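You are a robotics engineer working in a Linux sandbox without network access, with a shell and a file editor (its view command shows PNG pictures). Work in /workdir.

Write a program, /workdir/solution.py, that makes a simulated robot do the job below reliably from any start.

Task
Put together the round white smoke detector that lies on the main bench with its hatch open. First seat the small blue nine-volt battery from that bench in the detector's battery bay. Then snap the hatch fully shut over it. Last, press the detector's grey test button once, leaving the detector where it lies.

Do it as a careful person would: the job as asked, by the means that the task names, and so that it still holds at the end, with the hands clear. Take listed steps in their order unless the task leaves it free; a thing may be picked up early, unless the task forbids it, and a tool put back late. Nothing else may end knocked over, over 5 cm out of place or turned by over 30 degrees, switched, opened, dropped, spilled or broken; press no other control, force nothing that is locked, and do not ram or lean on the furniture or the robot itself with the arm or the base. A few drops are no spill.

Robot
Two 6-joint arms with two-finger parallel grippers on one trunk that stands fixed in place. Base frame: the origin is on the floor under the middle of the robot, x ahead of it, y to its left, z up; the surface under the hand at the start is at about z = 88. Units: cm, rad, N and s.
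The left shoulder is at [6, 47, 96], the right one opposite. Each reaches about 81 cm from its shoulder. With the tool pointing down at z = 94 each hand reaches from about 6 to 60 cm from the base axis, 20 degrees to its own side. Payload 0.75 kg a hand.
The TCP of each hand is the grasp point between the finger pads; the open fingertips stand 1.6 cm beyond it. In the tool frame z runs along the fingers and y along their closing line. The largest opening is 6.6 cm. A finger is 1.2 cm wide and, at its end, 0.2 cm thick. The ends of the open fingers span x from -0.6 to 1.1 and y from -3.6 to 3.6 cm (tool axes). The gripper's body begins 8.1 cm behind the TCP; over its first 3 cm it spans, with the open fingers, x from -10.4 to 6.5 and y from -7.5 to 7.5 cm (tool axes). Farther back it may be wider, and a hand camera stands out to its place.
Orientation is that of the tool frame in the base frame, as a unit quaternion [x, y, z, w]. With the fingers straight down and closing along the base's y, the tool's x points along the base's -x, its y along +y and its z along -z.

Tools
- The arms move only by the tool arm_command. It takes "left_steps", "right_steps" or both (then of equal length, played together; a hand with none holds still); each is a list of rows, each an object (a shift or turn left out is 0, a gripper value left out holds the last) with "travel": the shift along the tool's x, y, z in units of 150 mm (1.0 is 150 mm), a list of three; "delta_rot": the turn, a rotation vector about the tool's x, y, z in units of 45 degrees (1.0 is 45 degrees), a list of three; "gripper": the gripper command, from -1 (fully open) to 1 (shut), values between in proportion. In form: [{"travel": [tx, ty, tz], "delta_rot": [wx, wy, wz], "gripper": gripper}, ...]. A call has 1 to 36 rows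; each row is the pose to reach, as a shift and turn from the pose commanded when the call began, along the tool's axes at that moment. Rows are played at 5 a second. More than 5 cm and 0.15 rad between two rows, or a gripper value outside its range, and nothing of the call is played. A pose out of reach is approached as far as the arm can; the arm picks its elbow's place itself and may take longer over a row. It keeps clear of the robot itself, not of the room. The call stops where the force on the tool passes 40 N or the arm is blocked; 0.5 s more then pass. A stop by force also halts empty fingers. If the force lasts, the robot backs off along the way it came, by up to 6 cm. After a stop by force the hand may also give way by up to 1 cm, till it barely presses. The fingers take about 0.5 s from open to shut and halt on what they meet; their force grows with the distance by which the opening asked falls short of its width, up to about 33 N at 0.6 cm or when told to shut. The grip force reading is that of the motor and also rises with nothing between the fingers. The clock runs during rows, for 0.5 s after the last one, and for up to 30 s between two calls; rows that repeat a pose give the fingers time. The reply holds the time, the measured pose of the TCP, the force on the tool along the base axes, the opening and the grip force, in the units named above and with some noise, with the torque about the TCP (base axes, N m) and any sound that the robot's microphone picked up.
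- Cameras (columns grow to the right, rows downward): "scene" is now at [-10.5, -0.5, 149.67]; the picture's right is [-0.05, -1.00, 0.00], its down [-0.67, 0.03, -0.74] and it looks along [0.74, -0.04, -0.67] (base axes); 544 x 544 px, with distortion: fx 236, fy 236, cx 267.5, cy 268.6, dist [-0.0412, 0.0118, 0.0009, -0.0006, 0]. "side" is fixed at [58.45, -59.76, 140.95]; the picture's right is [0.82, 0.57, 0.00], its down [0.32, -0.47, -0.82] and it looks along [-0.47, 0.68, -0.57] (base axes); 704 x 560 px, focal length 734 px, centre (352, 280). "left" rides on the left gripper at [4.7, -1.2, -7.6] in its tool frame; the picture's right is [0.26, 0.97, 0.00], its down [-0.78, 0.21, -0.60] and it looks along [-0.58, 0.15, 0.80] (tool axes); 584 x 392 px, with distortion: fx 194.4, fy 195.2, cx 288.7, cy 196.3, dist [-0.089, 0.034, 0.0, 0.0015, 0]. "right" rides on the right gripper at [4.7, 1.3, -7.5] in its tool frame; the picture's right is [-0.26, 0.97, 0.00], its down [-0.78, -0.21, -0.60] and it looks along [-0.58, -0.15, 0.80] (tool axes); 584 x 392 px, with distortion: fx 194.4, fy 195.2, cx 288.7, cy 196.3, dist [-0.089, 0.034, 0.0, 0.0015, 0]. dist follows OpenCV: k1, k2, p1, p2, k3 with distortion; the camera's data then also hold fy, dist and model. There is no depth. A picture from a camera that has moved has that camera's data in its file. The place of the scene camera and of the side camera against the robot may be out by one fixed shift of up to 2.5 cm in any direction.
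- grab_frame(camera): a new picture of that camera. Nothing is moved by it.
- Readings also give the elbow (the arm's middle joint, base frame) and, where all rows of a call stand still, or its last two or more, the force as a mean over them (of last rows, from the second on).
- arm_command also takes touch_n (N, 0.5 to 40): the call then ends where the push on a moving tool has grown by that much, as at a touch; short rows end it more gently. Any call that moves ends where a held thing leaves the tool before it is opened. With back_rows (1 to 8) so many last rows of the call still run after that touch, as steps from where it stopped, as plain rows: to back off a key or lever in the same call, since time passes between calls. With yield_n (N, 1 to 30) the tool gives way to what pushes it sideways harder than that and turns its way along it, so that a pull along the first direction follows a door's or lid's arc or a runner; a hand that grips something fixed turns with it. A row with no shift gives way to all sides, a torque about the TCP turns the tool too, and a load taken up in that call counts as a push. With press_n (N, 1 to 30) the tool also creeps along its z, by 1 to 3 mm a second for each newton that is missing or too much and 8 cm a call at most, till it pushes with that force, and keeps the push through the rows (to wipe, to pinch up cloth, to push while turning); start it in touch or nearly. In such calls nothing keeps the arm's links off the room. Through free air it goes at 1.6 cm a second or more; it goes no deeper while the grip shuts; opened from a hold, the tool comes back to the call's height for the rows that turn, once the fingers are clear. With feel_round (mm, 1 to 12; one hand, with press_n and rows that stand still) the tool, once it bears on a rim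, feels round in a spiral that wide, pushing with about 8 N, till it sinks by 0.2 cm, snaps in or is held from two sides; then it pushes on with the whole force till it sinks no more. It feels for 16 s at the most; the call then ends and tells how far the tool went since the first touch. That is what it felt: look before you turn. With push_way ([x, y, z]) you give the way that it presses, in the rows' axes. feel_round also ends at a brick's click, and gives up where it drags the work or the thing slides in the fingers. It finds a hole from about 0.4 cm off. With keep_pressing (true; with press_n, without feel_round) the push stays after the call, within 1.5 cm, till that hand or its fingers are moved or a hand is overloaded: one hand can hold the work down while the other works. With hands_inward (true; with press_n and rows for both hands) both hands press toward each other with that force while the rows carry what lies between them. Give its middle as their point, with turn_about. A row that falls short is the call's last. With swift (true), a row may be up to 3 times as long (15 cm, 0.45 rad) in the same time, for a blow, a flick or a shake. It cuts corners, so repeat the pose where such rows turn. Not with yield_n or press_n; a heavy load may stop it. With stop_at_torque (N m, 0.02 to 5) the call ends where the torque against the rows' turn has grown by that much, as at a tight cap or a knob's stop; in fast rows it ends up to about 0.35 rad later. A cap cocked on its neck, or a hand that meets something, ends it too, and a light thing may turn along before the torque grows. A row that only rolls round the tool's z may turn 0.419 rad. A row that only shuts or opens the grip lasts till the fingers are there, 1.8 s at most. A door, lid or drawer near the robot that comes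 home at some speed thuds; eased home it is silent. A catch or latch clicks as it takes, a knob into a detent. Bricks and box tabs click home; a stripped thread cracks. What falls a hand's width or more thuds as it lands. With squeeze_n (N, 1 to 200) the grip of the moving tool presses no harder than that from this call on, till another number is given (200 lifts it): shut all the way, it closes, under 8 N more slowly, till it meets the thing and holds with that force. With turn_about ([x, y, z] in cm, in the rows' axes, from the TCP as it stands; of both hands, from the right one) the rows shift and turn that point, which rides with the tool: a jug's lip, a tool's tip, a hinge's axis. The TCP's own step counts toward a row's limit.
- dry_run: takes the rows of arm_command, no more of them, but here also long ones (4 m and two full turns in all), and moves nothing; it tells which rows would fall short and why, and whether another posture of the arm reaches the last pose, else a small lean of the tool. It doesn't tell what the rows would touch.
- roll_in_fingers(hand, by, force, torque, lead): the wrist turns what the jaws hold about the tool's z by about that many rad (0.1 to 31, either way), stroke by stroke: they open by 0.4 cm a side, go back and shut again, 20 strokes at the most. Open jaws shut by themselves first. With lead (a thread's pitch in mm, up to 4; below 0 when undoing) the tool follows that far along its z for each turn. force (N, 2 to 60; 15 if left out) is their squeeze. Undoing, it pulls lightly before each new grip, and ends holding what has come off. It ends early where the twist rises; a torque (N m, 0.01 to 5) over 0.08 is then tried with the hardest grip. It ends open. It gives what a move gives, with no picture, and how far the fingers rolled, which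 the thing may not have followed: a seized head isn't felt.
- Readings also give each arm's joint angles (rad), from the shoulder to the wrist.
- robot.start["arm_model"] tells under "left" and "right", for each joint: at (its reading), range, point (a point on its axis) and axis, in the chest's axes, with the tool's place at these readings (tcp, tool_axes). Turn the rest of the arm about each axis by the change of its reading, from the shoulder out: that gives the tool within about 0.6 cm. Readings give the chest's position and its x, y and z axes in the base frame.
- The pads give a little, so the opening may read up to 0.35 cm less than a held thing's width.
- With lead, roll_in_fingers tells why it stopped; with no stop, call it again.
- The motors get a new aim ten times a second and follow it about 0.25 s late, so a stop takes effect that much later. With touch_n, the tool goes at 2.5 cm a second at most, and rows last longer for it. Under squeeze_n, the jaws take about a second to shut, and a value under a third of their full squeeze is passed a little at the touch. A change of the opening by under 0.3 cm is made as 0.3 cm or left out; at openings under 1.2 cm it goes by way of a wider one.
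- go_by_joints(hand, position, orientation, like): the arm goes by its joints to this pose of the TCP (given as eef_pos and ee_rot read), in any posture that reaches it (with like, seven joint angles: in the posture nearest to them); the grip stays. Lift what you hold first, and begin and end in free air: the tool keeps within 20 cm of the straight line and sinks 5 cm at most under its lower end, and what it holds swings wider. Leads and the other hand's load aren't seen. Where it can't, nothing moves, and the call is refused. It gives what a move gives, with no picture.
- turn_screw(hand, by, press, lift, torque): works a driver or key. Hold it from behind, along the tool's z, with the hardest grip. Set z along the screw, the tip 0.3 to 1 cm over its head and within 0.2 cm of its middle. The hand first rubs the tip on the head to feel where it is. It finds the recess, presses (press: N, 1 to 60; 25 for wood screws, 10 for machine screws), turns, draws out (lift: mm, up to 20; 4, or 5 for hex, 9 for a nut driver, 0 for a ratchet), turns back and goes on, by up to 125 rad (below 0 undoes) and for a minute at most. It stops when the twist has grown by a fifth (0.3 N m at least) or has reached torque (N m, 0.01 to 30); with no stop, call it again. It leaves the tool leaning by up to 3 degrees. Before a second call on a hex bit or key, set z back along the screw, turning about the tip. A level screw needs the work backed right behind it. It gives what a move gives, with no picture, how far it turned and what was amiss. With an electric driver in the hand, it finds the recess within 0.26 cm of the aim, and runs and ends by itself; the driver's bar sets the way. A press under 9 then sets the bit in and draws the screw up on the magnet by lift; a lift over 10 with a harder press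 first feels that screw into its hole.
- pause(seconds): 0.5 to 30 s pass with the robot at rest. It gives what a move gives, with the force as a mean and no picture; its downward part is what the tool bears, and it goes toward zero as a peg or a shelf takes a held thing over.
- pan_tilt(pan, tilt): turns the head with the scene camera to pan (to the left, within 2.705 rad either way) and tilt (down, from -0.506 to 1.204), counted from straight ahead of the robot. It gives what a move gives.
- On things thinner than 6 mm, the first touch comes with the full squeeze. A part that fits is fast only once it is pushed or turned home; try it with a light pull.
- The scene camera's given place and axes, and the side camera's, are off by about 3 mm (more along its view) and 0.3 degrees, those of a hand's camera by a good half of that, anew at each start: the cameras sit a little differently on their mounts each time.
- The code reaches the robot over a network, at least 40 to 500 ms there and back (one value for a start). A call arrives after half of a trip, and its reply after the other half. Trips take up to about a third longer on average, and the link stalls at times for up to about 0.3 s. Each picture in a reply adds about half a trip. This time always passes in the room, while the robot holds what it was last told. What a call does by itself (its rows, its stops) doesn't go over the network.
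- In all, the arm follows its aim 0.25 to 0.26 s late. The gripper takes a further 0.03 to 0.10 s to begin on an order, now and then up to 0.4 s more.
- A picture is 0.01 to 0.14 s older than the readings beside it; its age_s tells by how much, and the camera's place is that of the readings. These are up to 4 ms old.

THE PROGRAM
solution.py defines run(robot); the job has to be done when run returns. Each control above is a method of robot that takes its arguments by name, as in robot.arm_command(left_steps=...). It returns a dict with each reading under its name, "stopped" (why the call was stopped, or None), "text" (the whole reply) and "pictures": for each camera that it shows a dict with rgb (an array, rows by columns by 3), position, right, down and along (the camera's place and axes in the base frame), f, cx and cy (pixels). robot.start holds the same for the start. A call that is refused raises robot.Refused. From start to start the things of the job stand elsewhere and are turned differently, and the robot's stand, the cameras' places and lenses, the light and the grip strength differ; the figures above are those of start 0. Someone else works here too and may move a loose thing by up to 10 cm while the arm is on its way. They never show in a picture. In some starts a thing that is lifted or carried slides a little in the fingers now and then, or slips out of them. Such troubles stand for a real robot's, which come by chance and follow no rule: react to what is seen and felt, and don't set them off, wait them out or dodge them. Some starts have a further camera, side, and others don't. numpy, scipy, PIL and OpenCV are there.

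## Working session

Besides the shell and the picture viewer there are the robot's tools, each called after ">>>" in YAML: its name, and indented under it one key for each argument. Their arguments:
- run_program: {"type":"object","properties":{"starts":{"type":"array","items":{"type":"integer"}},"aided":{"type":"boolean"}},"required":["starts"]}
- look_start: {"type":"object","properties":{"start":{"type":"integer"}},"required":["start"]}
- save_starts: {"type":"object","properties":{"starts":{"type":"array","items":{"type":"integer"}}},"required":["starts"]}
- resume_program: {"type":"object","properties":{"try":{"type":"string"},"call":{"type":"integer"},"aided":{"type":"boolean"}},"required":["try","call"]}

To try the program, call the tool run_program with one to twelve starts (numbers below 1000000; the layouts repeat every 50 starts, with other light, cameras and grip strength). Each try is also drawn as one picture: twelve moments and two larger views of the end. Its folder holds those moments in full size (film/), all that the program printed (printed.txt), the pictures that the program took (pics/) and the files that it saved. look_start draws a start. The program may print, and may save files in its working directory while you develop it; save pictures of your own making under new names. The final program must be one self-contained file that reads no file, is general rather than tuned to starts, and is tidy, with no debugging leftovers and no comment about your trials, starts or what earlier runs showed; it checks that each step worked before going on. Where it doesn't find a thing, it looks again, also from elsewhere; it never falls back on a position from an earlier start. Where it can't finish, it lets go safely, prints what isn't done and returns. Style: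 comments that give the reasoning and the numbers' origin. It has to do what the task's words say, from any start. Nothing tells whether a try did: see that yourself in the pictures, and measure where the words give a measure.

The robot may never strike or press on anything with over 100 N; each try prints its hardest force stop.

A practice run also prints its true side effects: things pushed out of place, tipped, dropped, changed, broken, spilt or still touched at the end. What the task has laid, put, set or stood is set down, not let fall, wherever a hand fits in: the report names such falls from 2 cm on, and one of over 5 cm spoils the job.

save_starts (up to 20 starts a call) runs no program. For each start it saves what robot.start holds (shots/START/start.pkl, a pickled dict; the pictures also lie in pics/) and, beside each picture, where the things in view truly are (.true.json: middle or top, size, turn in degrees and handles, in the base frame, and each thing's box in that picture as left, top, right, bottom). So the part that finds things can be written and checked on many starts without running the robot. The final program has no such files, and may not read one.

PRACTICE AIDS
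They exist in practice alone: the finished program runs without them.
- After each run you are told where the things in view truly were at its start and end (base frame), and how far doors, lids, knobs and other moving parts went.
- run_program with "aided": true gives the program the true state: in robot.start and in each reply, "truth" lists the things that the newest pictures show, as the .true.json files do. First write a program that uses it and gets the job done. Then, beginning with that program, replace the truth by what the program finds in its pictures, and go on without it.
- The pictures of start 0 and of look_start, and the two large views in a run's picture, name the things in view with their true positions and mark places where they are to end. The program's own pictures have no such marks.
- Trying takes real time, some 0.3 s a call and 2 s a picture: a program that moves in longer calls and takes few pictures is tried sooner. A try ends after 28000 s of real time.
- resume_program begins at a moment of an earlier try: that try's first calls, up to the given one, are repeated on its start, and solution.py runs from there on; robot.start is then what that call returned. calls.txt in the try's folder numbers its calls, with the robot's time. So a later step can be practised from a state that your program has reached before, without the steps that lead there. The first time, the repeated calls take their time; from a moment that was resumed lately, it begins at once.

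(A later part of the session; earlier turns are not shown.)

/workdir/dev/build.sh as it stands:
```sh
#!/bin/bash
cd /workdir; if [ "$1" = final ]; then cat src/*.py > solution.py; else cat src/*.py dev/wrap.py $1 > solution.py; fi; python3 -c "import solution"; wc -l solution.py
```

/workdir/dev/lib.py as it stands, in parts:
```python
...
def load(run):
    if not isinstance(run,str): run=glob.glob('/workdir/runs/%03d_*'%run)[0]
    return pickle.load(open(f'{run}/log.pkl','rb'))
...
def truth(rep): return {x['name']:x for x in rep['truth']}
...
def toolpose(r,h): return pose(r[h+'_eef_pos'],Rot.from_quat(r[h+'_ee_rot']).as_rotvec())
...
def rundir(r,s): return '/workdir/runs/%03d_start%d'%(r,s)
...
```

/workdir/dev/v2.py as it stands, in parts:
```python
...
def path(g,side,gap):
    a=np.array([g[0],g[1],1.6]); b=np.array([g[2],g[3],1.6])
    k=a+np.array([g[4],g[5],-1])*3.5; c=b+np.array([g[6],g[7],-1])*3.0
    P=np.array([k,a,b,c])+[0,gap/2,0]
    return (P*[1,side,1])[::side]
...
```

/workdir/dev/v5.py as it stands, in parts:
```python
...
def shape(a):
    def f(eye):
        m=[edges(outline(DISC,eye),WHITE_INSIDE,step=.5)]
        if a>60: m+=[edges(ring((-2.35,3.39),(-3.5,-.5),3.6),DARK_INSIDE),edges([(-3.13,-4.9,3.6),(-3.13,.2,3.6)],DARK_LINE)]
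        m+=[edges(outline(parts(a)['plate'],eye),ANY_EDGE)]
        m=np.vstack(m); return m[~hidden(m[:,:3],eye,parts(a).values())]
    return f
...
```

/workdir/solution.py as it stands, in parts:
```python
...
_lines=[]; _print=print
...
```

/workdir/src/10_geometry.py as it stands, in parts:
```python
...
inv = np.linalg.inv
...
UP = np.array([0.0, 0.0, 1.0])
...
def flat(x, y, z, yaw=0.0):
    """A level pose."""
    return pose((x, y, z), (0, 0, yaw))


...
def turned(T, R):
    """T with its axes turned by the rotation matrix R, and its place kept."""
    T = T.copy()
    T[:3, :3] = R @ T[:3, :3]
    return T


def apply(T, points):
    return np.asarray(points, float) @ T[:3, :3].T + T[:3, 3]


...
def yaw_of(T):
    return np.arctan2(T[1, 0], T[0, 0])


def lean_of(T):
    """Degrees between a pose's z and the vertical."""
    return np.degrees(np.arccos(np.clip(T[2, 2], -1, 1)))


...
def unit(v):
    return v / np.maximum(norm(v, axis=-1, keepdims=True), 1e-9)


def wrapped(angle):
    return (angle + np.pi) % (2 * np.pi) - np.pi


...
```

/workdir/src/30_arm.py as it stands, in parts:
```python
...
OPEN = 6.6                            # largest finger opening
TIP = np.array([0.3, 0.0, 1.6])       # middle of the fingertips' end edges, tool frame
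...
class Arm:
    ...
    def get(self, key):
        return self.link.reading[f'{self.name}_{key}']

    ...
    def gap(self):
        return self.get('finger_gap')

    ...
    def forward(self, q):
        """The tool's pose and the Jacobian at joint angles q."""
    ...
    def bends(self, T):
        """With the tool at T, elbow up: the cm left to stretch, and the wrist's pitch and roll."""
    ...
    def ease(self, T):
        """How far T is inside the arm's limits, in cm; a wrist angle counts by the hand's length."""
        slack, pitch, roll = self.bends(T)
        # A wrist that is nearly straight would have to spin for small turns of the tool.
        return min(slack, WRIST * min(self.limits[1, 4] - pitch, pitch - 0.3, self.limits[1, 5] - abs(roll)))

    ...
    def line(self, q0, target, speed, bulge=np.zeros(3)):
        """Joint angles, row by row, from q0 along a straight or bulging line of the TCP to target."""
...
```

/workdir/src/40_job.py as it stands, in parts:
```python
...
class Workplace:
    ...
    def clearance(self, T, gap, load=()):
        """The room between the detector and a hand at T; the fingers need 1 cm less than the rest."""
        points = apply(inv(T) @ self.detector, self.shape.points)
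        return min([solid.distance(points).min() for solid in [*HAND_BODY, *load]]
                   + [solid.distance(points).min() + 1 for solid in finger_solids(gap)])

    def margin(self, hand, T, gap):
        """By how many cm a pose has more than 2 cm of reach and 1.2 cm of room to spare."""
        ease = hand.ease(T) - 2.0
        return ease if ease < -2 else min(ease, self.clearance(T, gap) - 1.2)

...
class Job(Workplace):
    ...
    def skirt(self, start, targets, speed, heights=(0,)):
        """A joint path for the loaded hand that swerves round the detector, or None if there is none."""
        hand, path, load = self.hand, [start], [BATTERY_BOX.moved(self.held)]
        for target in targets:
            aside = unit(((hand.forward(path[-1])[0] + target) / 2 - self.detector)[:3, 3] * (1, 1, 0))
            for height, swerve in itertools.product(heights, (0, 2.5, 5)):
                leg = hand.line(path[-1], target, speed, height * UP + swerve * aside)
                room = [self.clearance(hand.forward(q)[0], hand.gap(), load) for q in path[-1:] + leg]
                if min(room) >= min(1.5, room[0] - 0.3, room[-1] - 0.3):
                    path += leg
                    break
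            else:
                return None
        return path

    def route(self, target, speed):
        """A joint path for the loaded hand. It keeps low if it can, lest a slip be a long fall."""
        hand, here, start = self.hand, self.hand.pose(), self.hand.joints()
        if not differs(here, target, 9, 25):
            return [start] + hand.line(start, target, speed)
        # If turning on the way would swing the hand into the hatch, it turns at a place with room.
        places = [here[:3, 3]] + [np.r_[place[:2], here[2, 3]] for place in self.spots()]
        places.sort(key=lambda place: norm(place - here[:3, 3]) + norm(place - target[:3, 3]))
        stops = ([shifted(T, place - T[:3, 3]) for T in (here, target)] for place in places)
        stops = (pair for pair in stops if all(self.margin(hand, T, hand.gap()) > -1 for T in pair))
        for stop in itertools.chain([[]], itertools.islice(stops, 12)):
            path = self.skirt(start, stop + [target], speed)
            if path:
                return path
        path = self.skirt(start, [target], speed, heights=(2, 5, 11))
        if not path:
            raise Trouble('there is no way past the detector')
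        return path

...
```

```bash
cd /workdir && python3 - <<'EOF'
def sub(f,a,b):
    s=open(f).read(); assert s.count(a)==1,(f,a,s.count(a)); open(f,'w').write(s.replace(a,b))
f='src/40_job.py'
sub(f,'''            aside = unit(((hand.forward(path[-1])[0] + target) / 2 - self.detector)[:3, 3] * (1, 1, 0))
            for height, swerve in itertools.product(heights, (0, 2.5, 5)):
                leg = hand.line(path[-1], target, speed, height * UP + swerve * aside)
''','''            aside = unit(((hand.forward(path[-1])[0] + target) / 2 - self.detector)[:3, 3] * (1, 1, 0))
            # Midway through a long roll of the wrist the battery hangs aslant, up to 1.5 cm lower.
            dip = 1.2 * (abs(hand.bends(target)[2] - path[-1][5]) > 2.5)
            for height, swerve in itertools.product(heights, (0, 2.5, 5)):
                leg = hand.line(path[-1], target, speed, (height + dip) * UP + swerve * aside)
''')
sub(f,'''        stops = (pair for pair in stops if all(self.margin(hand, T, hand.gap()) > -1 for T in pair))
''','''        stops = (pair for pair in stops if all(hand.ease(T) > 1 and self.clearance(T, OPEN) > 1.8 for T in pair))
''')
EOF
cat > dev/wrap.py <<'EOF'


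# ======================= dev wrapper =======================
import pickle, traceback, time as _time
np.set_printoptions(precision=2, suppress=True, linewidth=200)
_print=print; _lines=[]; _full=[]
def _log(t): _full.append(t)
def print(*a,**k):
    t=' '.join(map(str,a)); _log(t); _lines.append(t[:130])
class Logged:
    def __init__(s, robot):
        s.r=robot; s.start=robot.start; s.Refused=robot.Refused; s.log=[]; s.tag=''; s.truth={}; s.notes={}
    def __getattr__(s,name):
        def f(**k):
            rep=getattr(s.r,name)(**k); s.log.append((name,s.tag,k,rep))
            s.truth.update({x['name']:x for x in rep.get('truth',[])})
            extra={a:b for a,b in rep.items() if not a.startswith(('left_','right_','chest','head')) and a not in ('text','clock','truth','pictures','taken') and 'joints allow' not in a and 'so far' not in a and b}
            if extra: print('#%d'%len(s.log),s.tag,*extra.values())
            return rep
        return f
    def save(s):
        pickle.dump((s.start,s.log),open('log.pkl','wb')); pickle.dump(s.notes,open('notes.pkl','wb')); open('trace.txt','w').write('\n'.join(_full)+'\n')
def _v(v): return '['+' '.join('%.1f'%x for x in v)+']'
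def _p(T): return '-' if T is None else '%s y%.0f l%.0f'%(_v(T[:3,3]),np.degrees(yaw_of(T)),lean_of(T))
def _trace(name):
    f=getattr(Job,name)
    def g(self,*a,**k):
        rb=self.link.robot; old=rb.tag
        if name not in ('look','see_detector','see_hatch','look_into_bay'): rb.tag=name; _log('>> %s #%d t=%.0f'%(name,len(rb.log),self.link.reading['clock']))
        out='raised'
        try:
            out=f(self,*a,**k); return out
        finally:
            rb.tag=old
            if name=='plan' and out!='raised':
                G=out[1][0]; _log('   plan %s yaw %.0f tilt %.0f %s'%(out[0].name,np.degrees(yaw_of(G)),np.degrees(np.arcsin(G[2,0])),_p(out[2])))
            if name in ('look','inspect_detector','locate_battery','see_hatch') or (name=='see_detector' and old in ('press_button',)):
                tr=rb.truth; t=''
                b,d=tr.get('nine-volt battery'),tr.get('smoke detector')
                if b and d:
                    t='T %s y%.0f l%.0f d %s y%.0f h%.0f'%(_v(apply(inv(flat(*d['centre'][:2],88,np.radians(d['yaw']))),b['centre'])),np.degrees(wrapped(np.radians(b['yaw']-d['yaw']))),b['tilt'],_v(d['centre'][:2]),d['yaw'],tr['battery hatch']['now'])
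                rel=None if self.battery is None or self.detector is None else inv(self.detector)@self.battery
                _log(' #%d %s %s=%s g%.1f d %s | %s | %s'%(len(rb.log),self.hand and self.hand.name[0],name[:9],str(out)[:4],self.hand.gap() if self.hand else 0,_p(self.detector)[:-3],_p(rel),t))
                rb.notes[len(rb.log)-1]=dict(battery=self.battery,detector=self.detector,angle=self.shape.angle,held=self.held,mount=self.hand and self.hand.mount,skew=self.hand and self.hand.skew)
    setattr(Job,name,g)
for _n in 'look see_detector inspect_detector locate_battery plan pick insert set_down let_go push_home sweep_hatch see_hatch shut_hatch press_button survey'.split():
    if hasattr(Job,_n): _trace(_n)
_run=run
def run(robot):
    rb=Logged(robot)
    try: _run(rb)
    except Exception: _lines.append(traceback.format_exc()); _log(_lines[-1])
    finally:
        _print('\n'.join(_lines[-14:]))
        _print('END calls',len(rb.log),'pictures',sum(n=='grab_frame' for n,*_ in rb.log),'clock',[r['clock'] for *_,r in rb.log if 'clock' in r][-1:],'cpu %.0f'%_time.process_time()); rb.save()
EOF
OMP_NUM_THREADS=1 python3 dev/w5.py | awk '{print $1,$(NF-3),$(NF-2),$(NF-1)}' | paste - - - - ; dev/build.sh
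```

```text
0 n15 z2.4-1.8 r2.0	1 n59 z1.4-1.9 r1.6	2 n64 z2.4-1.8 r2.0	3 n65 z2.0-1.9 r2.0
4 n20 z2.4-1.8 r1.6	5 n10 z2.4-1.8 r1.9	6 n12 z2.4-1.8 r2.0	7 n17 z2.5-1.8 r2.0
8 n14 z2.4-1.8 r2.0	9 n5 z2.4-1.8 r2.0	10 n13 z2.4-1.8 r1.9	11 n15 z2.4-1.8 r2.0
12 n60 z2.3-1.9 r2.0	13 n38 z2.2-1.8 r1.7	14 n5 z2.4-1.8 r1.6	15 n13 z2.4-1.8 r2.0
16 n14 z2.4-1.8 r2.0	17 n12 z2.4-1.8 r2.0	18 n51 z2.3-2.6 r1.8	19 n8 z2.4-1.8 r1.6
20 n57 z2.4-1.8 r2.0	21 n64 z1.9-1.8 r2.0	22 n12 z2.4-1.8 r2.0	23 n8 z2.4-1.8 r1.6
24 n49 z2.3-2.6 r1.7	25 n28 z2.4-1.8 r1.6	26 n10 z2.4-1.8 r2.0	27 n17 z2.4-1.9 r1.9
28 n14 z2.4-1.8 r2.0	29 n17 z2.4-1.9 r2.0	30 n66 z1.7-1.9 r1.8	31 n27 z2.4-1.9 r1.7
32 n41 z2.4-2.6 r1.6	33 n14 z2.4-1.9 r2.0	34 n11 z2.4-1.8 r2.0	35 n16 z2.4-1.8 r1.5
36 n12 z2.4-1.8 r2.0	37 n20 z2.4-1.8 r1.9	38 n12 z2.4-1.8 r2.0	39 n60 z2.4-1.9 r1.8
1487 solution.py
```

>>> run_program:
  starts: [10,15,16,30,2,5]
  aided: true

```text
start 10: the program ran to its end; ended at 86 s after 45 calls; force stops 0; side effects: none; picture: runs/015_start10/film.png
truly, at the start (base frame, cm): nine-volt battery middle [38.6, -11.6, 88.8], turned -110.0 degrees; detector battery bay top [38.0, -0.1, 89.2], turned -90.0 degrees; battery hatch middle [41.1, 0.0, 94.8], turned to 105.0 degrees (shut 0.0, open 105.0); detector test button middle [43.0, 1.0, 92.2], slid to -0.0 (shut 0.0, open 0.4); battery contact springs middle [38.0, -2.5, 90.2], slid to -0.0 (shut 0.0, open 0.5); smoke detector middle [40.0, 0.0, 89.8], turned -90.0 degrees; marked drawer front middle [64.0, 2.0, 90.1], turned -90.0 degrees; filled trim board middle [60.0, -30.0, 88.9], turned -88.0 degrees
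truly, at the end (base frame, cm): nine-volt battery middle [38.0, -0.2, 90.0], turned -90.0 degrees; detector battery bay top [37.8, -0.3, 89.2], turned -90.0 degrees; battery hatch middle [36.9, -0.2, 91.6], turned to -0.0 degrees (shut 0.0, open 105.0); detector test button middle [42.8, 0.9, 92.2], slid to -0.0 (shut 0.0, open 0.4); battery contact springs middle [37.9, -2.8, 90.2], slid to 0.08 (shut 0.0, open 0.5); filled trim board middle [60.0, -30.0, 88.9], turned -88.0 degrees; smoke detector middle [39.8, -0.2, 89.8], turned -90.0 degrees; freshly filled sample board middle [35.0, -68.0, 88.9], turned -93.0 degrees; mitred return piece middle [57.0, -50.0, 88.9], turned -90.0 degrees; freshly glued block middle [31.0, 74.0, 90.5], turned -88.0 degrees
truly, parts that move: battery hatch turns from 0 (shut) to 105 (open) degrees: 105 at the start, 0 to 105 on the way, -0 at the end; detector test button slides from 0 (shut) to 4 (open) mm: -0 at the start, -0 to 4 on the way, -0 at the end; battery contact springs slides from 0 (shut) to 5 (open) mm: -0 at the start, -0 to 0.9 on the way, 0.8 at the end
#37 shut_hatch click
#42 press_button click
Done: the battery is seated, the hatch is shut and the test button has been pressed.
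END calls 45 pictures 16 clock [85.7] cpu 6

start 15: the program ran to its end; ended at 174 s after 94 calls; force stops 0; side effects: none; picture: runs/015_start15/film.png
truly, at the start (base frame, cm): nine-volt battery middle [29.8, -12.6, 88.8], turned -53.0 degrees; detector battery bay top [38.0, -0.1, 89.2], turned -90.0 degrees; battery hatch middle [41.1, 0.0, 94.8], turned to 105.0 degrees (shut 0.0, open 105.0); detector test button middle [43.0, 1.0, 92.2], slid to -0.0 (shut 0.0, open 0.4); battery contact springs middle [38.0, -2.5, 90.2], slid to -0.0 (shut 0.0, open 0.5); smoke detector middle [40.0, 0.0, 89.8], turned -90.0 degrees; filled trim board middle [60.0, -30.0, 88.9], turned -88.0 degrees; marked drawer front middle [64.0, 2.0, 90.1], turned -90.0 degrees
truly, at the end (base frame, cm): nine-volt battery middle [37.9, 0.1, 90.0], turned -90.0 degrees; detector battery bay top [37.9, -0.1, 89.2], turned -90.0 degrees; battery hatch middle [36.9, 0.0, 91.6], turned to -0.0 degrees (shut 0.0, open 105.0); detector test button middle [42.9, 1.0, 92.2], slid to -0.0 (shut 0.0, open 0.4); battery contact springs middle [37.9, -2.6, 90.2], slid to 0.08 (shut 0.0, open 0.5); filled trim board middle [60.0, -30.0, 88.9], turned -88.0 degrees; freshly filled sample board middle [35.0, -68.0, 88.9], turned -93.0 degrees; smoke detector middle [39.9, 0.0, 89.8], turned -90.0 degrees; mitred return piece middle [57.0, -50.0, 88.9], turned -90.0 degrees; freshly glued block middle [31.0, 74.0, 90.5], turned -88.0 degrees
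truly, parts that move: battery hatch turns from 0 (shut) to 105 (open) degrees: 105 at the start, 0 to 105 on the way, -0 at the end; detector test button slides from 0 (shut) to 4 (open) mm: -0 at the start, -0 to 4 on the way, -0 at the end; battery contact springs slides from 0 (shut) to 5 (open) mm: -0 at the start, -0 to 1.2 on the way, 0.8 at the end; right runner screw slides from 0 (shut) to 14 (open) mm: 14 at the start, 14 to 14 on the way, 14 at the end
Trying again: the battery is not where it was.
#48 insert stopped in row 7 (right hand): the held thing left the tool; the commanded pose is now the measured one the held thing 
Trying again: the battery has slipped from the fingers.
#86 shut_hatch click
#91 press_button click
Done: the battery is seated, the hatch is shut and the test button has been pressed.
END calls 94 pictures 33 clock [174.4] cpu 14

start 16: the program ran to its end; ended at 195 s after 97 calls; force stops 0; side effects: none; picture: runs/015_start16/film.png
truly, at the start (base frame, cm): nine-volt battery middle [32.5, -5.7, 88.8], turned -174.0 degrees; detector battery bay top [43.0, 4.9, 89.2], turned -90.0 degrees; battery hatch middle [46.1, 5.0, 94.8], turned to 105.0 degrees (shut 0.0, open 105.0); detector test button middle [48.0, 6.0, 92.2], slid to -0.0 (shut 0.0, open 0.4); battery contact springs middle [43.0, 2.5, 90.2], slid to -0.0 (shut 0.0, open 0.5); smoke detector middle [45.0, 5.0, 89.8], turned -90.0 degrees; marked drawer front middle [69.0, 7.0, 90.1], turned -90.0 degrees
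truly, at the end (base frame, cm): nine-volt battery middle [43.3, 5.0, 90.0], turned -91.0 degrees; detector battery bay top [43.4, 4.8, 89.2], turned -91.0 degrees; battery hatch middle [42.5, 5.0, 91.6], turned to -0.0 degrees (shut 0.0, open 105.0); detector test button middle [48.4, 5.9, 92.2], slid to -0.0 (shut 0.0, open 0.4); freshly filled sample board middle [40.0, -63.0, 88.9], turned -93.0 degrees; smoke detector middle [45.4, 4.9, 89.8], turned -91.0 degrees; battery contact springs middle [43.4, 2.3, 90.2], slid to 0.08 (shut 0.0, open 0.5); mitred return piece middle [62.0, -45.0, 88.9], turned -90.0 degrees
truly, parts that move: battery hatch turns from 0 (shut) to 105 (open) degrees: 105 at the start, 0 to 105 on the way, -0 at the end; detector test button slides from 0 (shut) to 4 (open) mm: -0 at the start, -0 to 4 on the way, -0 at the end; battery contact springs slides from 0 (shut) to 5 (open) mm: -0 at the start, -0 to 1.1 on the way, 0.8 at the end
Trying again: the battery is not in sight.
#89 shut_hatch click
#94 press_button click
Done: the battery is seated, the hatch is shut and the test button has been pressed.
END calls 97 pictures 36 clock [195.1] cpu 23

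start 30: the program ran to its end; ended at 131 s after 53 calls; force stops 1, the hardest at 40 N; side effects: none; picture: runs/015_start30/film.png
truly, at the start (base frame, cm): nine-volt battery middle [51.3, -10.6, 88.8], turned -26.0 degrees; detector battery bay top [43.0, -0.1, 89.2], turned -90.0 degrees; battery hatch middle [46.1, 0.0, 94.8], turned to 105.0 degrees (shut 0.0, open 105.0); detector test button middle [48.0, 1.0, 92.2], slid to -0.0 (shut 0.0, open 0.4); battery contact springs middle [43.0, -2.5, 90.2], slid to -0.0 (shut 0.0, open 0.5); smoke detector middle [45.0, 0.0, 89.8], turned -90.0 degrees; filled trim board middle [65.0, -30.0, 88.9], turned -88.0 degrees
truly, at the end (base frame, cm): nine-volt battery middle [42.8, -0.3, 90.0], turned -89.0 degrees; detector battery bay top [42.7, -0.4, 89.2], turned -89.0 degrees; battery hatch middle [41.8, -0.3, 91.6], turned to -0.0 degrees (shut 0.0, open 105.0); detector test button middle [47.7, 0.7, 92.2], slid to -0.0 (shut 0.0, open 0.4); battery contact springs middle [42.8, -2.9, 90.2], slid to 0.08 (shut 0.0, open 0.5); freshly filled sample board middle [40.0, -68.0, 88.9], turned -93.0 degrees; smoke detector middle [44.7, -0.3, 89.8], turned -89.0 degrees
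truly, parts that move: battery hatch turns from 0 (shut) to 105 (open) degrees: 105 at the start, -0 to 105 on the way, -0 at the end; detector test button slides from 0 (shut) to 4 (open) mm: -0 at the start, -0 to 4 on the way, -0 at the end; battery contact springs slides from 0 (shut) to 5 (open) mm: -0 at the start, -0 to 5 on the way, 0.8 at the end; glue gun trigger slides from 0 (shut) to 9 (open) mm: -0 at the start, -0 to -0 on the way, -0 at the end; glue gun switch turns from -25 (shut) to 25 (open) degrees: -25 at the start, -25 to -25 on the way, -25 at the end
#39 push_home stopped in row 12 (right hand): the force on the tool passed its limit at 40 N (the readings are from after the stop
#45 shut_hatch click
#50 press_button click
Done: the battery is seated, the hatch is shut and the test button has been pressed.
END calls 53 pictures 18 clock [130.6] cpu 9

start 2: the program ran to its end; ended at 97 s after 48 calls; force stops 0; side effects: none; picture: runs/015_start2/film.png
truly, at the start (base frame, cm): nine-volt battery middle [46.6, -29.9, 88.8], turned 50.0 degrees; detector battery bay top [38.0, -0.1, 89.2], turned -90.0 degrees; battery hatch middle [41.1, 0.0, 94.8], turned to 105.0 degrees (shut 0.0, open 105.0); detector test button middle [43.0, 1.0, 92.2], slid to -0.0 (shut 0.0, open 0.4); smoke detector middle [40.0, 0.0, 89.8], turned -90.0 degrees; marked drawer front middle [64.0, 2.0, 90.1], turned -90.0 degrees; filled trim board middle [60.0, -30.0, 88.9], turned -88.0 degrees
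truly, at the end (base frame, cm): nine-volt battery middle [38.0, 0.0, 90.0], turned -89.0 degrees; detector battery bay top [38.1, -0.1, 89.2], turned -89.0 degrees; battery hatch middle [37.1, 0.0, 91.6], turned to -0.0 degrees (shut 0.0, open 105.0); detector test button middle [43.1, 1.0, 92.2], slid to -0.0 (shut 0.0, open 0.4); filled trim board middle [60.0, -30.0, 88.9], turned -88.0 degrees; freshly filled sample board middle [35.0, -68.0, 88.9], turned -93.0 degrees; mitred return piece middle [57.0, -50.0, 88.9], turned -90.0 degrees; smoke detector middle [40.1, 0.0, 89.8], turned -89.0 degrees; freshly glued block middle [31.0, 74.0, 90.5], turned -88.0 degrees; mitred return piece middle [57.0, -57.5, 88.9], turned -85.0 degrees
truly, parts that move: battery hatch turns from 0 (shut) to 105 (open) degrees: 105 at the start, -0 to 105 on the way, -0 at the end; detector test button slides from 0 (shut) to 4 (open) mm: -0 at the start, -0 to 4 on the way, -0 at the end; battery contact springs slides from 0 (shut) to 5 (open) mm: -0 at the start, -0 to 0.8 on the way, 0.8 at the end; glue gun trigger slides from 0 (shut) to 9 (open) mm: -0 at the start, -0 to -0 on the way, -0 at the end; glue gun switch turns from -25 (shut) to 25 (open) degrees: -25 at the start, -25 to -25 on the way, -25 at the end; heat gun trigger slides from 0 (shut) to 7 (open) mm: -0 at the start, -0 to -0 on the way, -0 at the end
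#40 shut_hatch click
#45 press_button click
Done: the battery is seated, the hatch is shut and the test button has been pressed.
END calls 48 pictures 16 clock [96.6] cpu 10

start 5: the program ran to its end; ended at 479 s after 310 calls; force stops 0; side effects: none; picture: runs/015_start5/film.png
truly, at the start (base frame, cm): nine-volt battery middle [44.6, -1.1, 88.8], turned 18.0 degrees; detector battery bay top [38.0, 9.9, 89.2], turned -90.0 degrees; battery hatch middle [41.1, 10.0, 94.8], turned to 105.0 degrees (shut 0.0, open 105.0); detector test button middle [43.0, 11.0, 92.2], slid to -0.0 (shut 0.0, open 0.4); battery contact springs middle [38.0, 7.5, 90.2], slid to -0.0 (shut 0.0, open 0.5); smoke detector middle [40.0, 10.0, 89.8], turned -90.0 degrees; marked drawer front middle [64.0, 12.0, 90.1], turned -90.0 degrees; filled trim board middle [60.0, -20.0, 88.9], turned -88.0 degrees
truly, at the end (base frame, cm): nine-volt battery middle [42.3, -4.3, 88.8], turned -20.0 degrees; detector battery bay top [38.0, 9.9, 89.2], turned -90.0 degrees; battery hatch middle [41.1, 10.0, 94.8], turned to 105.0 degrees (shut 0.0, open 105.0); detector test button middle [43.0, 11.0, 92.2], slid to -0.0 (shut 0.0, open 0.4); freshly filled sample board middle [35.0, -58.0, 88.9], turned -93.0 degrees; smoke detector middle [40.0, 10.0, 89.8], turned -90.0 degrees; battery contact springs middle [38.0, 7.5, 90.2], slid to -0.0 (shut 0.0, open 0.5); mitred return piece middle [57.0, -40.0, 88.9], turned -90.0 degrees; mitred return piece middle [57.0, -47.5, 88.9], turned -85.0 degrees; filled trim board middle [60.0, -20.0, 88.9], turned -88.0 degrees
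truly, parts that move: battery hatch turns from 0 (shut) to 105 (open) degrees: 105 at the start, 105 to 105 on the way, 105 at the end; detector test button slides from 0 (shut) to 4 (open) mm: -0 at the start, -0 to -0 on the way, -0 at the end; battery contact springs slides from 0 (shut) to 5 (open) mm: -0 at the start, -0 to -0 on the way, -0 at the end; right runner screw slides from 0 (shut) to 14 (open) mm: 14 at the start, 14 to 14 on the way, 14 at the end; glue gun trigger slides from 0 (shut) to 9 (open) mm: -0 at the start, -0 to -0 on the way, -0 at the end; glue gun switch turns from -25 (shut) to 25 (open) degrees: -25 at the start, -25 to -25 on the way, -25 at the end
#23 set_down stopped in row 13 (right hand): the held thing left the tool; the commanded pose is now the measured one the held thi
Trying again: the battery has slipped from the fingers.
Trying again: the battery is still not in the bay.
Trying again: the battery is still not in the bay.
Trying again: the battery is still not in the bay.
Trying again: the battery is still not in the bay.
Trying again: the battery is still not in the bay.
Trying again: the battery is still not in the bay.
Not done: seating the battery, shutting the hatch, pressing the test button; the battery is still not in the bay.
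END calls 310 pictures 123 clock [478.7] cpu 88
```

```bash
cd /workdir && head -60 runs/015_start5/trace.txt | cut -c1-170; echo; cat runs/015_start30/trace.txt | cut -c1-260
```

```text
>> survey #2 t=0
>> inspect_detector #6 t=6
 #6 None inspect_d=Fals g0.0 d  | - | T [11.1 4.6 0.8] y108 l0 d [40.0 10.0] y-90 h105
>> inspect_detector #6 t=6
 #8 l inspect_d=True g6.6 d [39.9 10.4 87.9] y-88 | - | T [11.1 4.6 0.8] y108 l0 d [40.0 10.0] y-90 h105
>> locate_battery #8 t=9
 #10 l locate_ba=None g6.6 d [39.5 10.5 87.8] y-88 | [11.4 5.2 0.3] y108 l1 | T [11.1 4.6 0.8] y108 l0 d [40.0 10.0] y-90 h105
>> plan #10 t=12
   plan right yaw 90 tilt 27 [37.1 -1.4 88.7] y-100 l0
>> inspect_detector #10 t=12
 #13 r inspect_d=True g6.6 d [40.2 9.3 87.7] y-86 | [10.3 4.3 0.4] y107 l1 | T [11.1 4.6 0.8] y108 l0 d [40.0 10.0] y-90 h105
>> plan #13 t=19
   plan right yaw 0 tilt 27 [37.1 -13.4 88.6] y-140 l0
>> pick #13 t=19
 #15 r look=True g5.0 d [40.1 8.7 87.5] y-87 | [11.1 4.6 0.7] y108 l1 | T [11.1 4.6 0.8] y108 l0 d [40.0 10.0] y-90 h105
 #17 r look=True g5.0 d [40.2 8.7 87.4] y-88 | [11.2 4.6 1.0] y108 l1 | T [11.1 4.6 0.8] y108 l0 d [40.0 10.0] y-90 h105
 #19 r look=True g5.0 d [40.2 8.9 87.4] y-87 | [11.4 4.5 0.9] y108 l1 | T [11.1 4.6 0.8] y108 l0 d [40.0 10.0] y-90 h105
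 #22 r look=True g2.5 d [40.1 8.7 87.4] y-87 | [11.3 4.4 2.9] y108 l1 | T [11.3 4.5 2.9] y108 l1 d [40.0 10.0] y-90 h105
>> set_down #22 t=34
#23 set_down stopped in row 13 (right hand): the held thing left the tool; the commanded pose is now the measured one the held thing left the tool; the commanded pose is 
Trying again: the battery has slipped from the fingers.
>> let_go #23 t=38
>> inspect_detector #24 t=40
 #24 r inspect_d=Fals g0.0 d [40.1 8.7 87.4] y-87 | [15.4 1.6 4.5] y48 l18 | T [14.3 2.3 0.8] y70 l0 d [40.0 10.0] y-90 h105
>> survey #24 t=40
>> inspect_detector #28 t=48
 #28 None inspect_d=Fals g0.0 d [40.1 8.7 87.4] y-87 | [15.4 1.6 4.5] y48 l18 | T [14.3 2.3 0.8] y70 l0 d [40.0 10.0] y-90 h105
>> inspect_detector #28 t=48
 #30 l inspect_d=True g6.6 d [39.9 10.4 87.9] y-88 | [17.1 1.8 3.9] y48 l18 | T [14.3 2.3 0.8] y70 l0 d [40.0 10.0] y-90 h105
>> locate_battery #30 t=51
 #33 l locate_ba=None g6.6 d [39.2 10.7 87.8] y-88 | [14.4 2.8 0.5] y70 l2 | T [14.3 2.3 0.8] y70 l0 d [40.0 10.0] y-90 h105
>> plan #33 t=56
   plan right yaw -90 tilt -14 [31.1 1.5 88.7] y-40 l0
>> inspect_detector #33 t=56
 #33 l inspect_d=Fals g6.6 d [39.2 10.7 87.8] y-88 | [14.4 2.8 0.5] y70 l2 | T [14.3 2.3 0.8] y70 l0 d [40.0 10.0] y-90 h105
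>> survey #33 t=56
>> inspect_detector #36 t=61
 #36 None inspect_d=Fals g0.0 d [39.2 10.7 87.8] y-88 | [14.4 2.8 0.5] y70 l2 | T [14.3 2.3 0.8] y70 l0 d [40.0 10.0] y-90 h105
>> inspect_detector #36 t=61
 #38 l inspect_d=True g6.6 d [39.9 10.4 87.9] y-88 | [14.1 2.1 0.4] y70 l2 | T [14.3 2.3 0.8] y70 l0 d [40.0 10.0] y-90 h105
>> plan #38 t=64
   plan right yaw -90 tilt -14 [31.2 1.5 88.8] y-60 l0
>> inspect_detector #38 t=64
 #38 l inspect_d=Fals g6.6 d [39.9 10.4 87.9] y-88 | [14.1 2.1 0.4] y70 l2 | T [14.3 2.3 0.8] y70 l0 d [40.0 10.0] y-90 h105
>> survey #38 t=64
>> inspect_detector #41 t=68
 #41 None inspect_d=Fals g0.0 d [39.9 10.4 87.9] y-88 | [14.1 2.1 0.4] y70 l2 | T [14.3 2.3 0.8] y70 l0 d [40.0 10.0] y-90 h105
>> inspect_detector #41 t=68
 #43 l inspect_d=True g6.6 d [39.9 10.4 87.9] y-88 | [14.1 2.1 0.4] y70 l2 | T [14.3 2.3 0.8] y70 l0 d [40.0 10.0] y-90 h105
>> plan #43 t=71
   plan right yaw -90 tilt -14 [31.2 1.5 88.8] y-60 l0
>> inspect_detector #43 t=71
 #43 l inspect_d=Fals g6.6 d [39.9 10.4 87.9] y-88 | [14.1 2.1 0.4] y70 l2 | T [14.3 2.3 0.8] y70 l0 d [40.0 10.0] y-90 h105
>> survey #43 t=71
>> inspect_detector #46 t=76
 #46 None inspect_d=Fals g0.0 d [39.9 10.4 87.9] y-88 | [14.1 2.1 0.4] y70 l2 | T [14.3 2.3 0.8] y70 l0 d [40.0 10.0] y-90 h105
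>> inspect_detector #46 t=76
 #48 l inspect_d=True g6.6 d [39.9 10.4 88.0] y-87 | [14.1 2.0 0.4] y70 l2 | T [14.3 2.3 0.8] y70 l0 d [40.0 10.0] y-90 h105
>> plan #48 t=79
   plan right yaw -90 tilt -14 [31.1 1.5 88.8] y-60 l0

>> survey #2 t=0
>> inspect_detector #6 t=8
 #8 r inspect_d=True g6.6 d [44.6 1.3 87.8] y-89 | - | T [10.6 6.3 0.8] y64 l0 d [45.0 0.0] y-90 h105
>> locate_battery #8 t=12
 #10 r locate_ba=None g6.6 d [44.7 0.9 87.9] y-90 | [10.2 6.6 0.1] y64 l10 | T [10.6 6.3 0.8] y64 l0 d [45.0 0.0] y-90 h105
>> plan #10 t=18
   plan right yaw 90 tilt 25 -
>> pick #10 t=18
 #12 r look=True g6.6 d [44.5 0.7 88.1] y-90 | [10.3 6.3 0.9] y64 l9 | T [10.6 6.3 0.8] y64 l0 d [45.0 0.0] y-90 h105
 #14 r look=True g6.6 d [44.5 0.5 87.7] y-89 | [10.4 6.3 0.9] y64 l6 | T [10.6 6.3 0.8] y64 l0 d [45.0 0.0] y-90 h105
 #16 r look=True g6.6 d [44.4 0.6 87.7] y-88 | [10.5 6.2 0.8] y63 l4 | T [10.6 6.3 0.8] y64 l0 d [45.0 0.0] y-90 h105
 #19 r look=True g4.8 d [44.5 0.6 87.7] y-88 | [10.4 6.0 2.8] y64 l5 | T [10.5 6.1 2.8] y64 l1 d [45.0 0.0] y-90 h105
>> insert #19 t=38
 #22 r look=True g4.8 d [44.3 1.7 87.8] y-87 | [1.5 -8.1 5.0] y-1 l5 | T [1.6 -8.1 5.0] y-1 l6 d [45.0 0.0] y-90 h105
 #24 r look=True g4.8 d [44.4 1.4 88.0] y-87 | [-0.1 -2.3 4.9] y0 l1 | T [-0.0 -2.3 4.9] y1 l2 d [45.0 0.0] y-90 h105
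 #26 r look=True g4.8 d [44.3 1.5 88.0] y-87 | [0.6 -1.9 4.6] y-1 l2 | T [0.7 -1.9 4.7] y0 l2 d [45.0 0.0] y-90 h105
 #28 r look=True g4.8 d [44.4 1.5 88.1] y-87 | [0.6 -1.8 4.2] y0 l1 | T [0.7 -1.9 4.2] y0 l1 d [45.0 0.0] y-90 h105
 #32 r look=True g6.5 d [44.3 1.7 87.9] y-88 | [0.8 -1.9 3.1] y-3 l30 | T [0.8 -2.0 3.1] y-3 l30 d [45.0 0.0] y-90 h105
>> push_home #32 t=70
 #37 r look=True g6.6 d [44.2 1.4 88.0] y-87 | [0.8 -2.0 3.5] y-4 l35 | T [0.8 -1.9 3.1] y0 l29 d [44.8 -0.3] y-90 h105
#39 push_home stopped in row 12 (right hand): the force on the tool passed its limit at 40 N (the readings are from after the stop); the commanded pose is now the measured one the force on the tool passed its limit at 40 N (the readings are from after the stop
 #42 r look=True g6.6 d [44.3 1.4 87.9] y-87 | [-0.1 -1.8 2.1] y-0 l4 | T [-0.0 -2.0 2.0] y0 l0 d [44.9 -0.3] y-90 h105
>> shut_hatch #42 t=92
>> sweep_hatch #42 t=92
#45 shut_hatch click
 #46 r see_hatch=1.0 g6.6 d [44.5 1.3 88.2] y-87 | [-0.2 -2.1 1.8] y-0 l4 | T [-0.0 -2.0 2.0] y0 l0 d [44.9 -0.3] y-89 h0
>> press_button #46 t=110
 #48 r see_detec=True g0.0 d [44.5 0.9 87.9] y-88 | [-0.5 -2.0 2.1] y1 l4 | T [-0.0 -2.0 2.0] y0 l0 d [44.9 -0.3] y-89 h0
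#50 press_button click
Done: the battery is seated, the hatch is shut and the test button has been pressed.
```

```bash
cd /workdir && cat > dev/calls.py <<'EOF'
exec(open('/workdir/dev/lib.py').read())
d=rundir(int(sys.argv[1]),int(sys.argv[2])); a,b=int(sys.argv[3]),int(sys.argv[4])
st,log=load(d); notes=pickle.load(open(d+'/notes.pkl','rb')); n=None
for i,(name,tag,k,rep) in enumerate(log):
    if i in notes: n=notes[i]
    if not(a<=i+1<=b) or name!='arm_command': continue
    h='left' if 'left_steps' in k else 'right'
    T=turned(toolpose(rep,h),n['skew']); tip=apply(inv(n['detector'])@T,TIP)
    F=np.array(rep.get(h+'_mean force',rep[h+'_ft_force']))@n['detector'][:3,:3]
    print(i+1,tag[:9],h[0],'rows',len(k[h+'_steps']),'tip',tip,'F',F.round(0),'gap',rep[h+'_finger_gap'],rep.get('heard') or '',(rep['stopped'] or '')[:40])
EOF
python3 dev/calls.py 15 30 28 52; echo; python3 dev/calls.py 15 10 26 44;echo; python3 dev/calls.py 15 2 29 47; sed -n '8,70p' runs/015_start16/trace.txt | cut -c1-150
```

```text
29 insert r rows 3 tip [ 0.68 -1.82  4.38] F [ 3. -1. -5.] gap 5.36  
30 insert r rows 5 tip [ 0.71 -1.93  6.59] F [ 1.  0. -8.] gap 5.36  
31 insert r rows 5 tip [ 0.09 -6.54  6.15] F [-22.  13.   1.] gap 6.55  
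33 push_home r rows 6 tip [ 1.06 -1.86  6.07] F [ 21. -13.  -4.] gap 0.0  
34 push_home r rows 12 tip [ 0.95 -1.7   4.44] F [-19.  10.  25.] gap 0.0  
35 push_home r rows 5 tip [ 1.27 -1.79  6.46] F [ 21. -14.  -4.] gap 0.0  
36 push_home r rows 6 tip [ 0.06 -6.28  6.56] F [-22.  13.   1.] gap 6.59  
38 push_home r rows 5 tip [ 1.23 -1.85  5.92] F [ 19. -13.  -3.] gap 0.0  
39 push_home r rows 12 tip [ 1.16 -1.83  3.47] F [-20.  10.  35.] gap 0.0  stopped in row 12 (right hand): the forc
40 push_home r rows 7 tip [ 0.73 -1.59 13.89] F [-1. -0. -8.] gap 0.0  
41 push_home r rows 8 tip [ 0.01 -6.41  6.79] F [-1.  2.  4.] gap 6.59  
43 sweep_hat r rows 19 tip [ 0.03 -2.07 11.52] F [-17.  16.   3.] gap 0.0  
44 sweep_hat r rows 28 tip [ 0.   -3.74  5.46] F [-15.  15.  -0.] gap 0.0  
45 shut_hatc r rows 20 tip [ 0.04 -2.03  9.21] F [ 22. -11.  -5.] gap 6.59 click 
47 press_but r rows 10 tip [-1.27  3.04  7.04] F [ 15. -13.  -2.] gap 0.0  
49 press_but r rows 3 tip [-0.85  2.94  6.41] F [-24.  18.   3.] gap 0.0  
50 press_but r rows 9 tip [-0.98  3.16  4.88] F [-8.  8. 16.] gap 0.0 click 
51 press_but r rows 5 tip [-1.15  2.81  7.23] F [ 0.  0. -8.] gap 0.0  
52  r rows 5 tip [-0.48  2.27 13.82] F [-0.  0. -8.] gap 0.0  

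26 insert r rows 3 tip [ 0.55 -1.85  3.99] F [-14.   7.  -2.] gap 5.38  
27 insert r rows 5 tip [ 0.74 -1.9   6.21] F [ 1.  1. -9.] gap 5.38  
28 insert r rows 5 tip [ 0.13 -6.54  6.51] F [-21.   8.   1.] gap 6.57  
30 push_home r rows 6 tip [ 0.95 -1.96  5.68] F [16. -8. -1.] gap 0.0  
31 push_home r rows 11 tip [ 1.25 -1.54  3.35] F [-13.   4.  20.] gap 0.0  
32 push_home r rows 6 tip [ 1.4  -1.89  6.6 ] F [ 0. -0. -8.] gap 0.0  
33 push_home r rows 6 tip [ 0.11 -6.45  6.25] F [-19.   8.  -1.] gap 6.59  
35 sweep_hat r rows 16 tip [-0.13 -1.89 11.88] F [-19.  15.   5.] gap 0.0  
36 sweep_hat r rows 28 tip [ 0.06 -3.74  5.65] F [-17.  13.   1.] gap 0.0  
37 shut_hatc r rows 13 tip [ 0.12 -1.99  8.83] F [22. -9. -6.] gap 6.59 click 
39 press_but r rows 9 tip [-1.19  3.02  7.16] F [ 14. -10.  -2.] gap 0.0  
41 press_but r rows 3 tip [-1.03  3.14  6.77] F [ 21. -14.  -6.] gap 0.0  
42 press_but r rows 10 tip [-0.99  3.02  4.72] F [ 5. -3.  8.] gap 0.0 click 
43 press_but r rows 5 tip [-0.92  2.92  6.86] F [ 1.  0. -8.] gap 0.0  
44  r rows 5 tip [ 0.18  2.18 14.07] F [-0. -0. -7.] gap 0.0  

29 insert r rows 5 tip [ 0.15 -6.5   6.32] F [-18.   8.  -1.] gap 6.55  
31 push_home r rows 5 tip [ 1.16 -1.93  5.86] F [18. -9. -3.] gap 0.0  
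32 push_home r rows 11 tip [ 1.17 -1.63  3.35] F [-9.  2. 22.] gap 0.0  
33 push_home r rows 6 tip [ 1.28 -1.78  6.88] F [ 0. -0. -8.] gap 0.0  
34 push_home r rows 6 tip [ 0.12 -6.35  6.37] F [-19.   9.  -1.] gap 6.58  
36 sweep_hat r rows 5 tip [ 0.19 -6.57 13.89] F [17. -7. -7.] gap 6.58  
37 sweep_hat r rows 18 tip [ 0.01 -1.85 13.76] F [-17.  15.   4.] gap 0.0  
38 sweep_hat r rows 4 tip [ 0.14 -2.02 11.62] F [-15.  15.   3.] gap 0.0  
39 sweep_hat r rows 28 tip [-0.1 -3.7  5.8] F [-15.  14.  -0.] gap 0.0  
40 shut_hatc r rows 18 tip [-0.04 -2.2   8.97] F [ 22. -11.  -7.] gap 6.58 click 
42 press_but r rows 9 tip [-1.26  3.14  7.11] F [ 2. -2.  2.] gap 0.0  
44 press_but r rows 3 tip [-0.88  3.05  6.11] F [-22.  17.   3.] gap 0.0  
45 press_but r rows 8 tip [-0.97  2.89  4.62] F [-10.   8.  13.] gap 0.0 click 
46 press_but r rows 5 tip [-1.09  3.02  6.68] F [ 0. -1. -9.] gap 0.0  
47  r rows 5 tip [ 0.2   2.16 13.78] F [ 0. -1. -8.] gap 0.0  
>> inspect_detector #10 t=14
 #13 l inspect_d=True g6.6 d [45.0 4.5 87.8] y-88 | [9.3 -13.4 0.9] y-82 l3 | T [10.7 -12.5 0.8] y-84 l0 d [45.0 5.0] y-90 h105
>> plan #13 t=21
   plan left yaw 90 tilt 25 -
>> pick #13 t=21
 #15 l look=Fals g6.6 d [45.0 4.5 87.8] y-88 | [10.7 -13.3 0.8] y-85 l1 | T [10.7 -12.5 0.8] y-84 l0 d [45.0 5.0] y-90 h105
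 #17 l look=Fals g6.6 d [45.0 4.5 87.8] y-88 | [10.5 -13.2 0.9] y-85 l1 | T [10.7 -12.5 0.8] y-84 l0 d [45.0 5.0] y-90 h105
 #19 l look=Fals g6.6 d [45.0 4.5 87.8] y-88 | [10.4 -13.2 1.0] y-85 l2 | T [10.7 -12.5 0.8] y-84 l0 d [45.0 5.0] y-90 h105
 #22 l look=Fals g4.8 d [45.0 4.5 87.8] y-88 | [10.4 -13.4 3.1] y-85 l3 | T [10.7 -12.6 3.1] y-84 l1 d [45.0 5.0] y-90 h105
>> insert #22 t=38
 #25 l look=True g4.8 d [44.6 4.0 88.0] y-90 | [0.2 -7.8 4.8] y3 l7 | T [0.1 -7.8 4.7] y3 l5 d [45.0 5.0] y-90 h105
 #27 l look=True g4.8 d [44.5 4.0 88.1] y-90 | [0.1 -2.1 4.6] y0 l4 | T [0.1 -2.1 4.5] y0 l4 d [45.0 5.0] y-90 h105
 #29 l look=True g4.8 d [44.5 4.0 88.1] y-91 | [0.2 -2.1 5.2] y2 l9 | T [0.2 -1.9 4.7] y1 l7 d [45.0 5.0] y-90 h105
 #31 l look=True g4.8 d [44.5 3.7 88.1] y-92 | [0.1 -2.2 4.8] y1 l8 | T [0.2 -1.8 4.1] y-2 l17 d [45.3 4.9] y-90 h105
 #33 l look=rais g4.8 d [44.5 3.5 87.9] y-92 | [0.4 -2.2 4.9] y1 l1 | T [0.6 -1.8 4.3] y-3 l27 d [45.6 4.8] y-91 h105
Trying again: the battery is not in sight.
>> let_go #33 t=61
 #35 l look=True g4.8 d [44.5 3.6 88.0] y-93 | [0.6 -2.1 4.0] y-2 l10 | T [0.5 -1.8 4.2] y-3 l26 d [45.5 4.9] y-91 h105
>> set_down #35 t=67
 #37 l look=Fals g4.8 d [44.5 3.6 88.0] y-93 | [12.9 0.1 3.6] y-3 l23 | T [13.0 -0.5 3.4] y-3 l29 d [45.5 4.9] y-91 h105
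 #41 l look=Fals g6.6 d [44.5 3.6 88.0] y-93 | [13.0 -0.4 1.0] y-1 l3 | T [13.5 -1.6 0.8] y-4 l0 d [45.5 4.9] y-91 h105
>> inspect_detector #42 t=81
 #45 l inspect_d=True g6.6 d [45.3 4.2 88.2] y-90 | [13.6 -1.8 0.8] y-3 l3 | T [13.5 -1.6 0.8] y-4 l0 d [45.5 4.9] y-91 h105
>> locate_battery #45 t=85
 #47 l locate_ba=None g6.6 d [45.0 4.5 87.9] y-90 | [13.9 -1.1 0.3] y-2 l1 | T [13.5 -1.6 0.8] y-4 l0 d [45.5 4.9] y-91 h105
>> plan #47 t=91
   plan right yaw -0 tilt -14 [43.3 -9.3 88.8] y-120 l0
>> inspect_detector #47 t=91
 #50 r inspect_d=True g6.6 d [44.8 5.4 87.7] y-85 | [14.7 -2.1 0.5] y-7 l1 | T [13.5 -1.6 0.8] y-4 l0 d [45.5 4.9] y-91 h105
>> plan #50 t=99
   plan right yaw 90 tilt 33 -
>> pick #50 t=99
 #52 r look=True g6.6 d [44.5 4.9 87.7] y-86 | [13.4 -1.5 0.8] y-4 l2 | T [13.5 -1.6 0.8] y-4 l0 d [45.5 4.9] y-91 h105
 #54 r look=True g6.6 d [44.5 5.0 87.6] y-86 | [13.4 -1.6 0.9] y-4 l3 | T [13.5 -1.6 0.8] y-4 l0 d [45.5 4.9] y-91 h105
 #56 r look=Fals g6.6 d [44.5 5.0 87.6] y-86 | [13.4 -1.5 0.9] y-3 l2 | T [13.5 -1.6 0.8] y-4 l0 d [45.5 4.9] y-91 h105
 #59 r look=True g4.8 d [44.5 5.1 87.6] y-86 | [13.6 -1.6 3.2] y-4 l3 | T [13.7 -1.6 3.2] y-4 l1 d [45.5 4.9] y-91 h105
>> insert #59 t=114
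 #61 r look=True g4.8 d [45.6 5.7 87.7] y-86 | [1.2 -9.4 5.1] y0 l3 | T [1.3 -9.5 5.1] y0 l2 d [45.5 4.9] y-91 h105
 #63 r look=True g4.8 d [45.6 5.1 87.7] y-86 | [-0.4 -2.1 5.2] y0 l3 | T [-0.4 -2.1 5.1] y0 l2 d [45.5 4.9] y-91 h105
 #65 r look=True g4.8 d [45.6 5.1 87.7] y-86 | [0.5 -1.7 4.6] y-0 l2 | T [0.5 -1.8 4.5] y1 l4 d [45.5 4.9] y-91 h105
 #67 r look=True g4.8 d [45.6 5.1 87.7] y-86 | [0.5 -2.2 5.1] y0 l4 | T [0.5 -2.2 5.0] y1 l2 d [45.5 4.9] y-91 h105
 #69 r look=True g4.8 d [45.6 5.1 87.7] y-86 | [0.4 -1.8 4.6] y-1 l4 | T [0.4 -1.8 4.5] y0 l4 d [45.5 4.9] y-91 h105
 #71 r look=True g4.8 d [45.5 5.1 87.7] y-86 | [0.4 -2.1 3.8] y-0 l2 | T [0.3 -2.2 3.8] y1 l2 d [45.5 4.8] y-91 h105
 #75 r look=True g6.6 d [45.4 5.5 87.6] y-85 | [-0.1 -2.0 2.1] y0 l2 | T [-0.1 -2.1 2.0] y0 l0 d [45.4 4.8] y-91 h105
>> push_home #75 t=136
 #80 r look=True g6.6 d [45.5 5.5 87.5] y-85 | [-0.1 -2.0 2.2] y0 l4 | T [0.0 -2.1 2.0] y0 l0 d [45.5 4.9] y-91 h105
>> shut_hatch #80 t=145
>> sweep_hatch #80 t=145
>> inspect_detector #80 t=145
 #84 l inspect_d=True g6.6 d [45.5 4.3 87.8] y-89 | [-1.1 -2.0 1.9] y4 l4 | T [0.0 -2.1 2.0] y0 l0 d [45.5 4.9] y-91 h105
#89 shut_hatch click
 #90 l see_hatch=1.0 g6.6 d [45.6 4.1 88.0] y-90 | [-1.3 -2.1 1.7] y5 l4 | T [0.0 -2.1 2.0] y0 l0 d [45.5 4.9] y-91 h0
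>> press_button #90 t=178
 #92 l see_detec=True g0.0 d [45.3 4.1 87.8] y-90 | [-1.4 -1.8 1.8] y5 l4 | T [0.0 -2.1 2.0] y0 l0 d [45.5 4.9] y-91 h0
#94 press_button click
Done: the battery is seated, the hatch is shut and the test button has been pressed.
```

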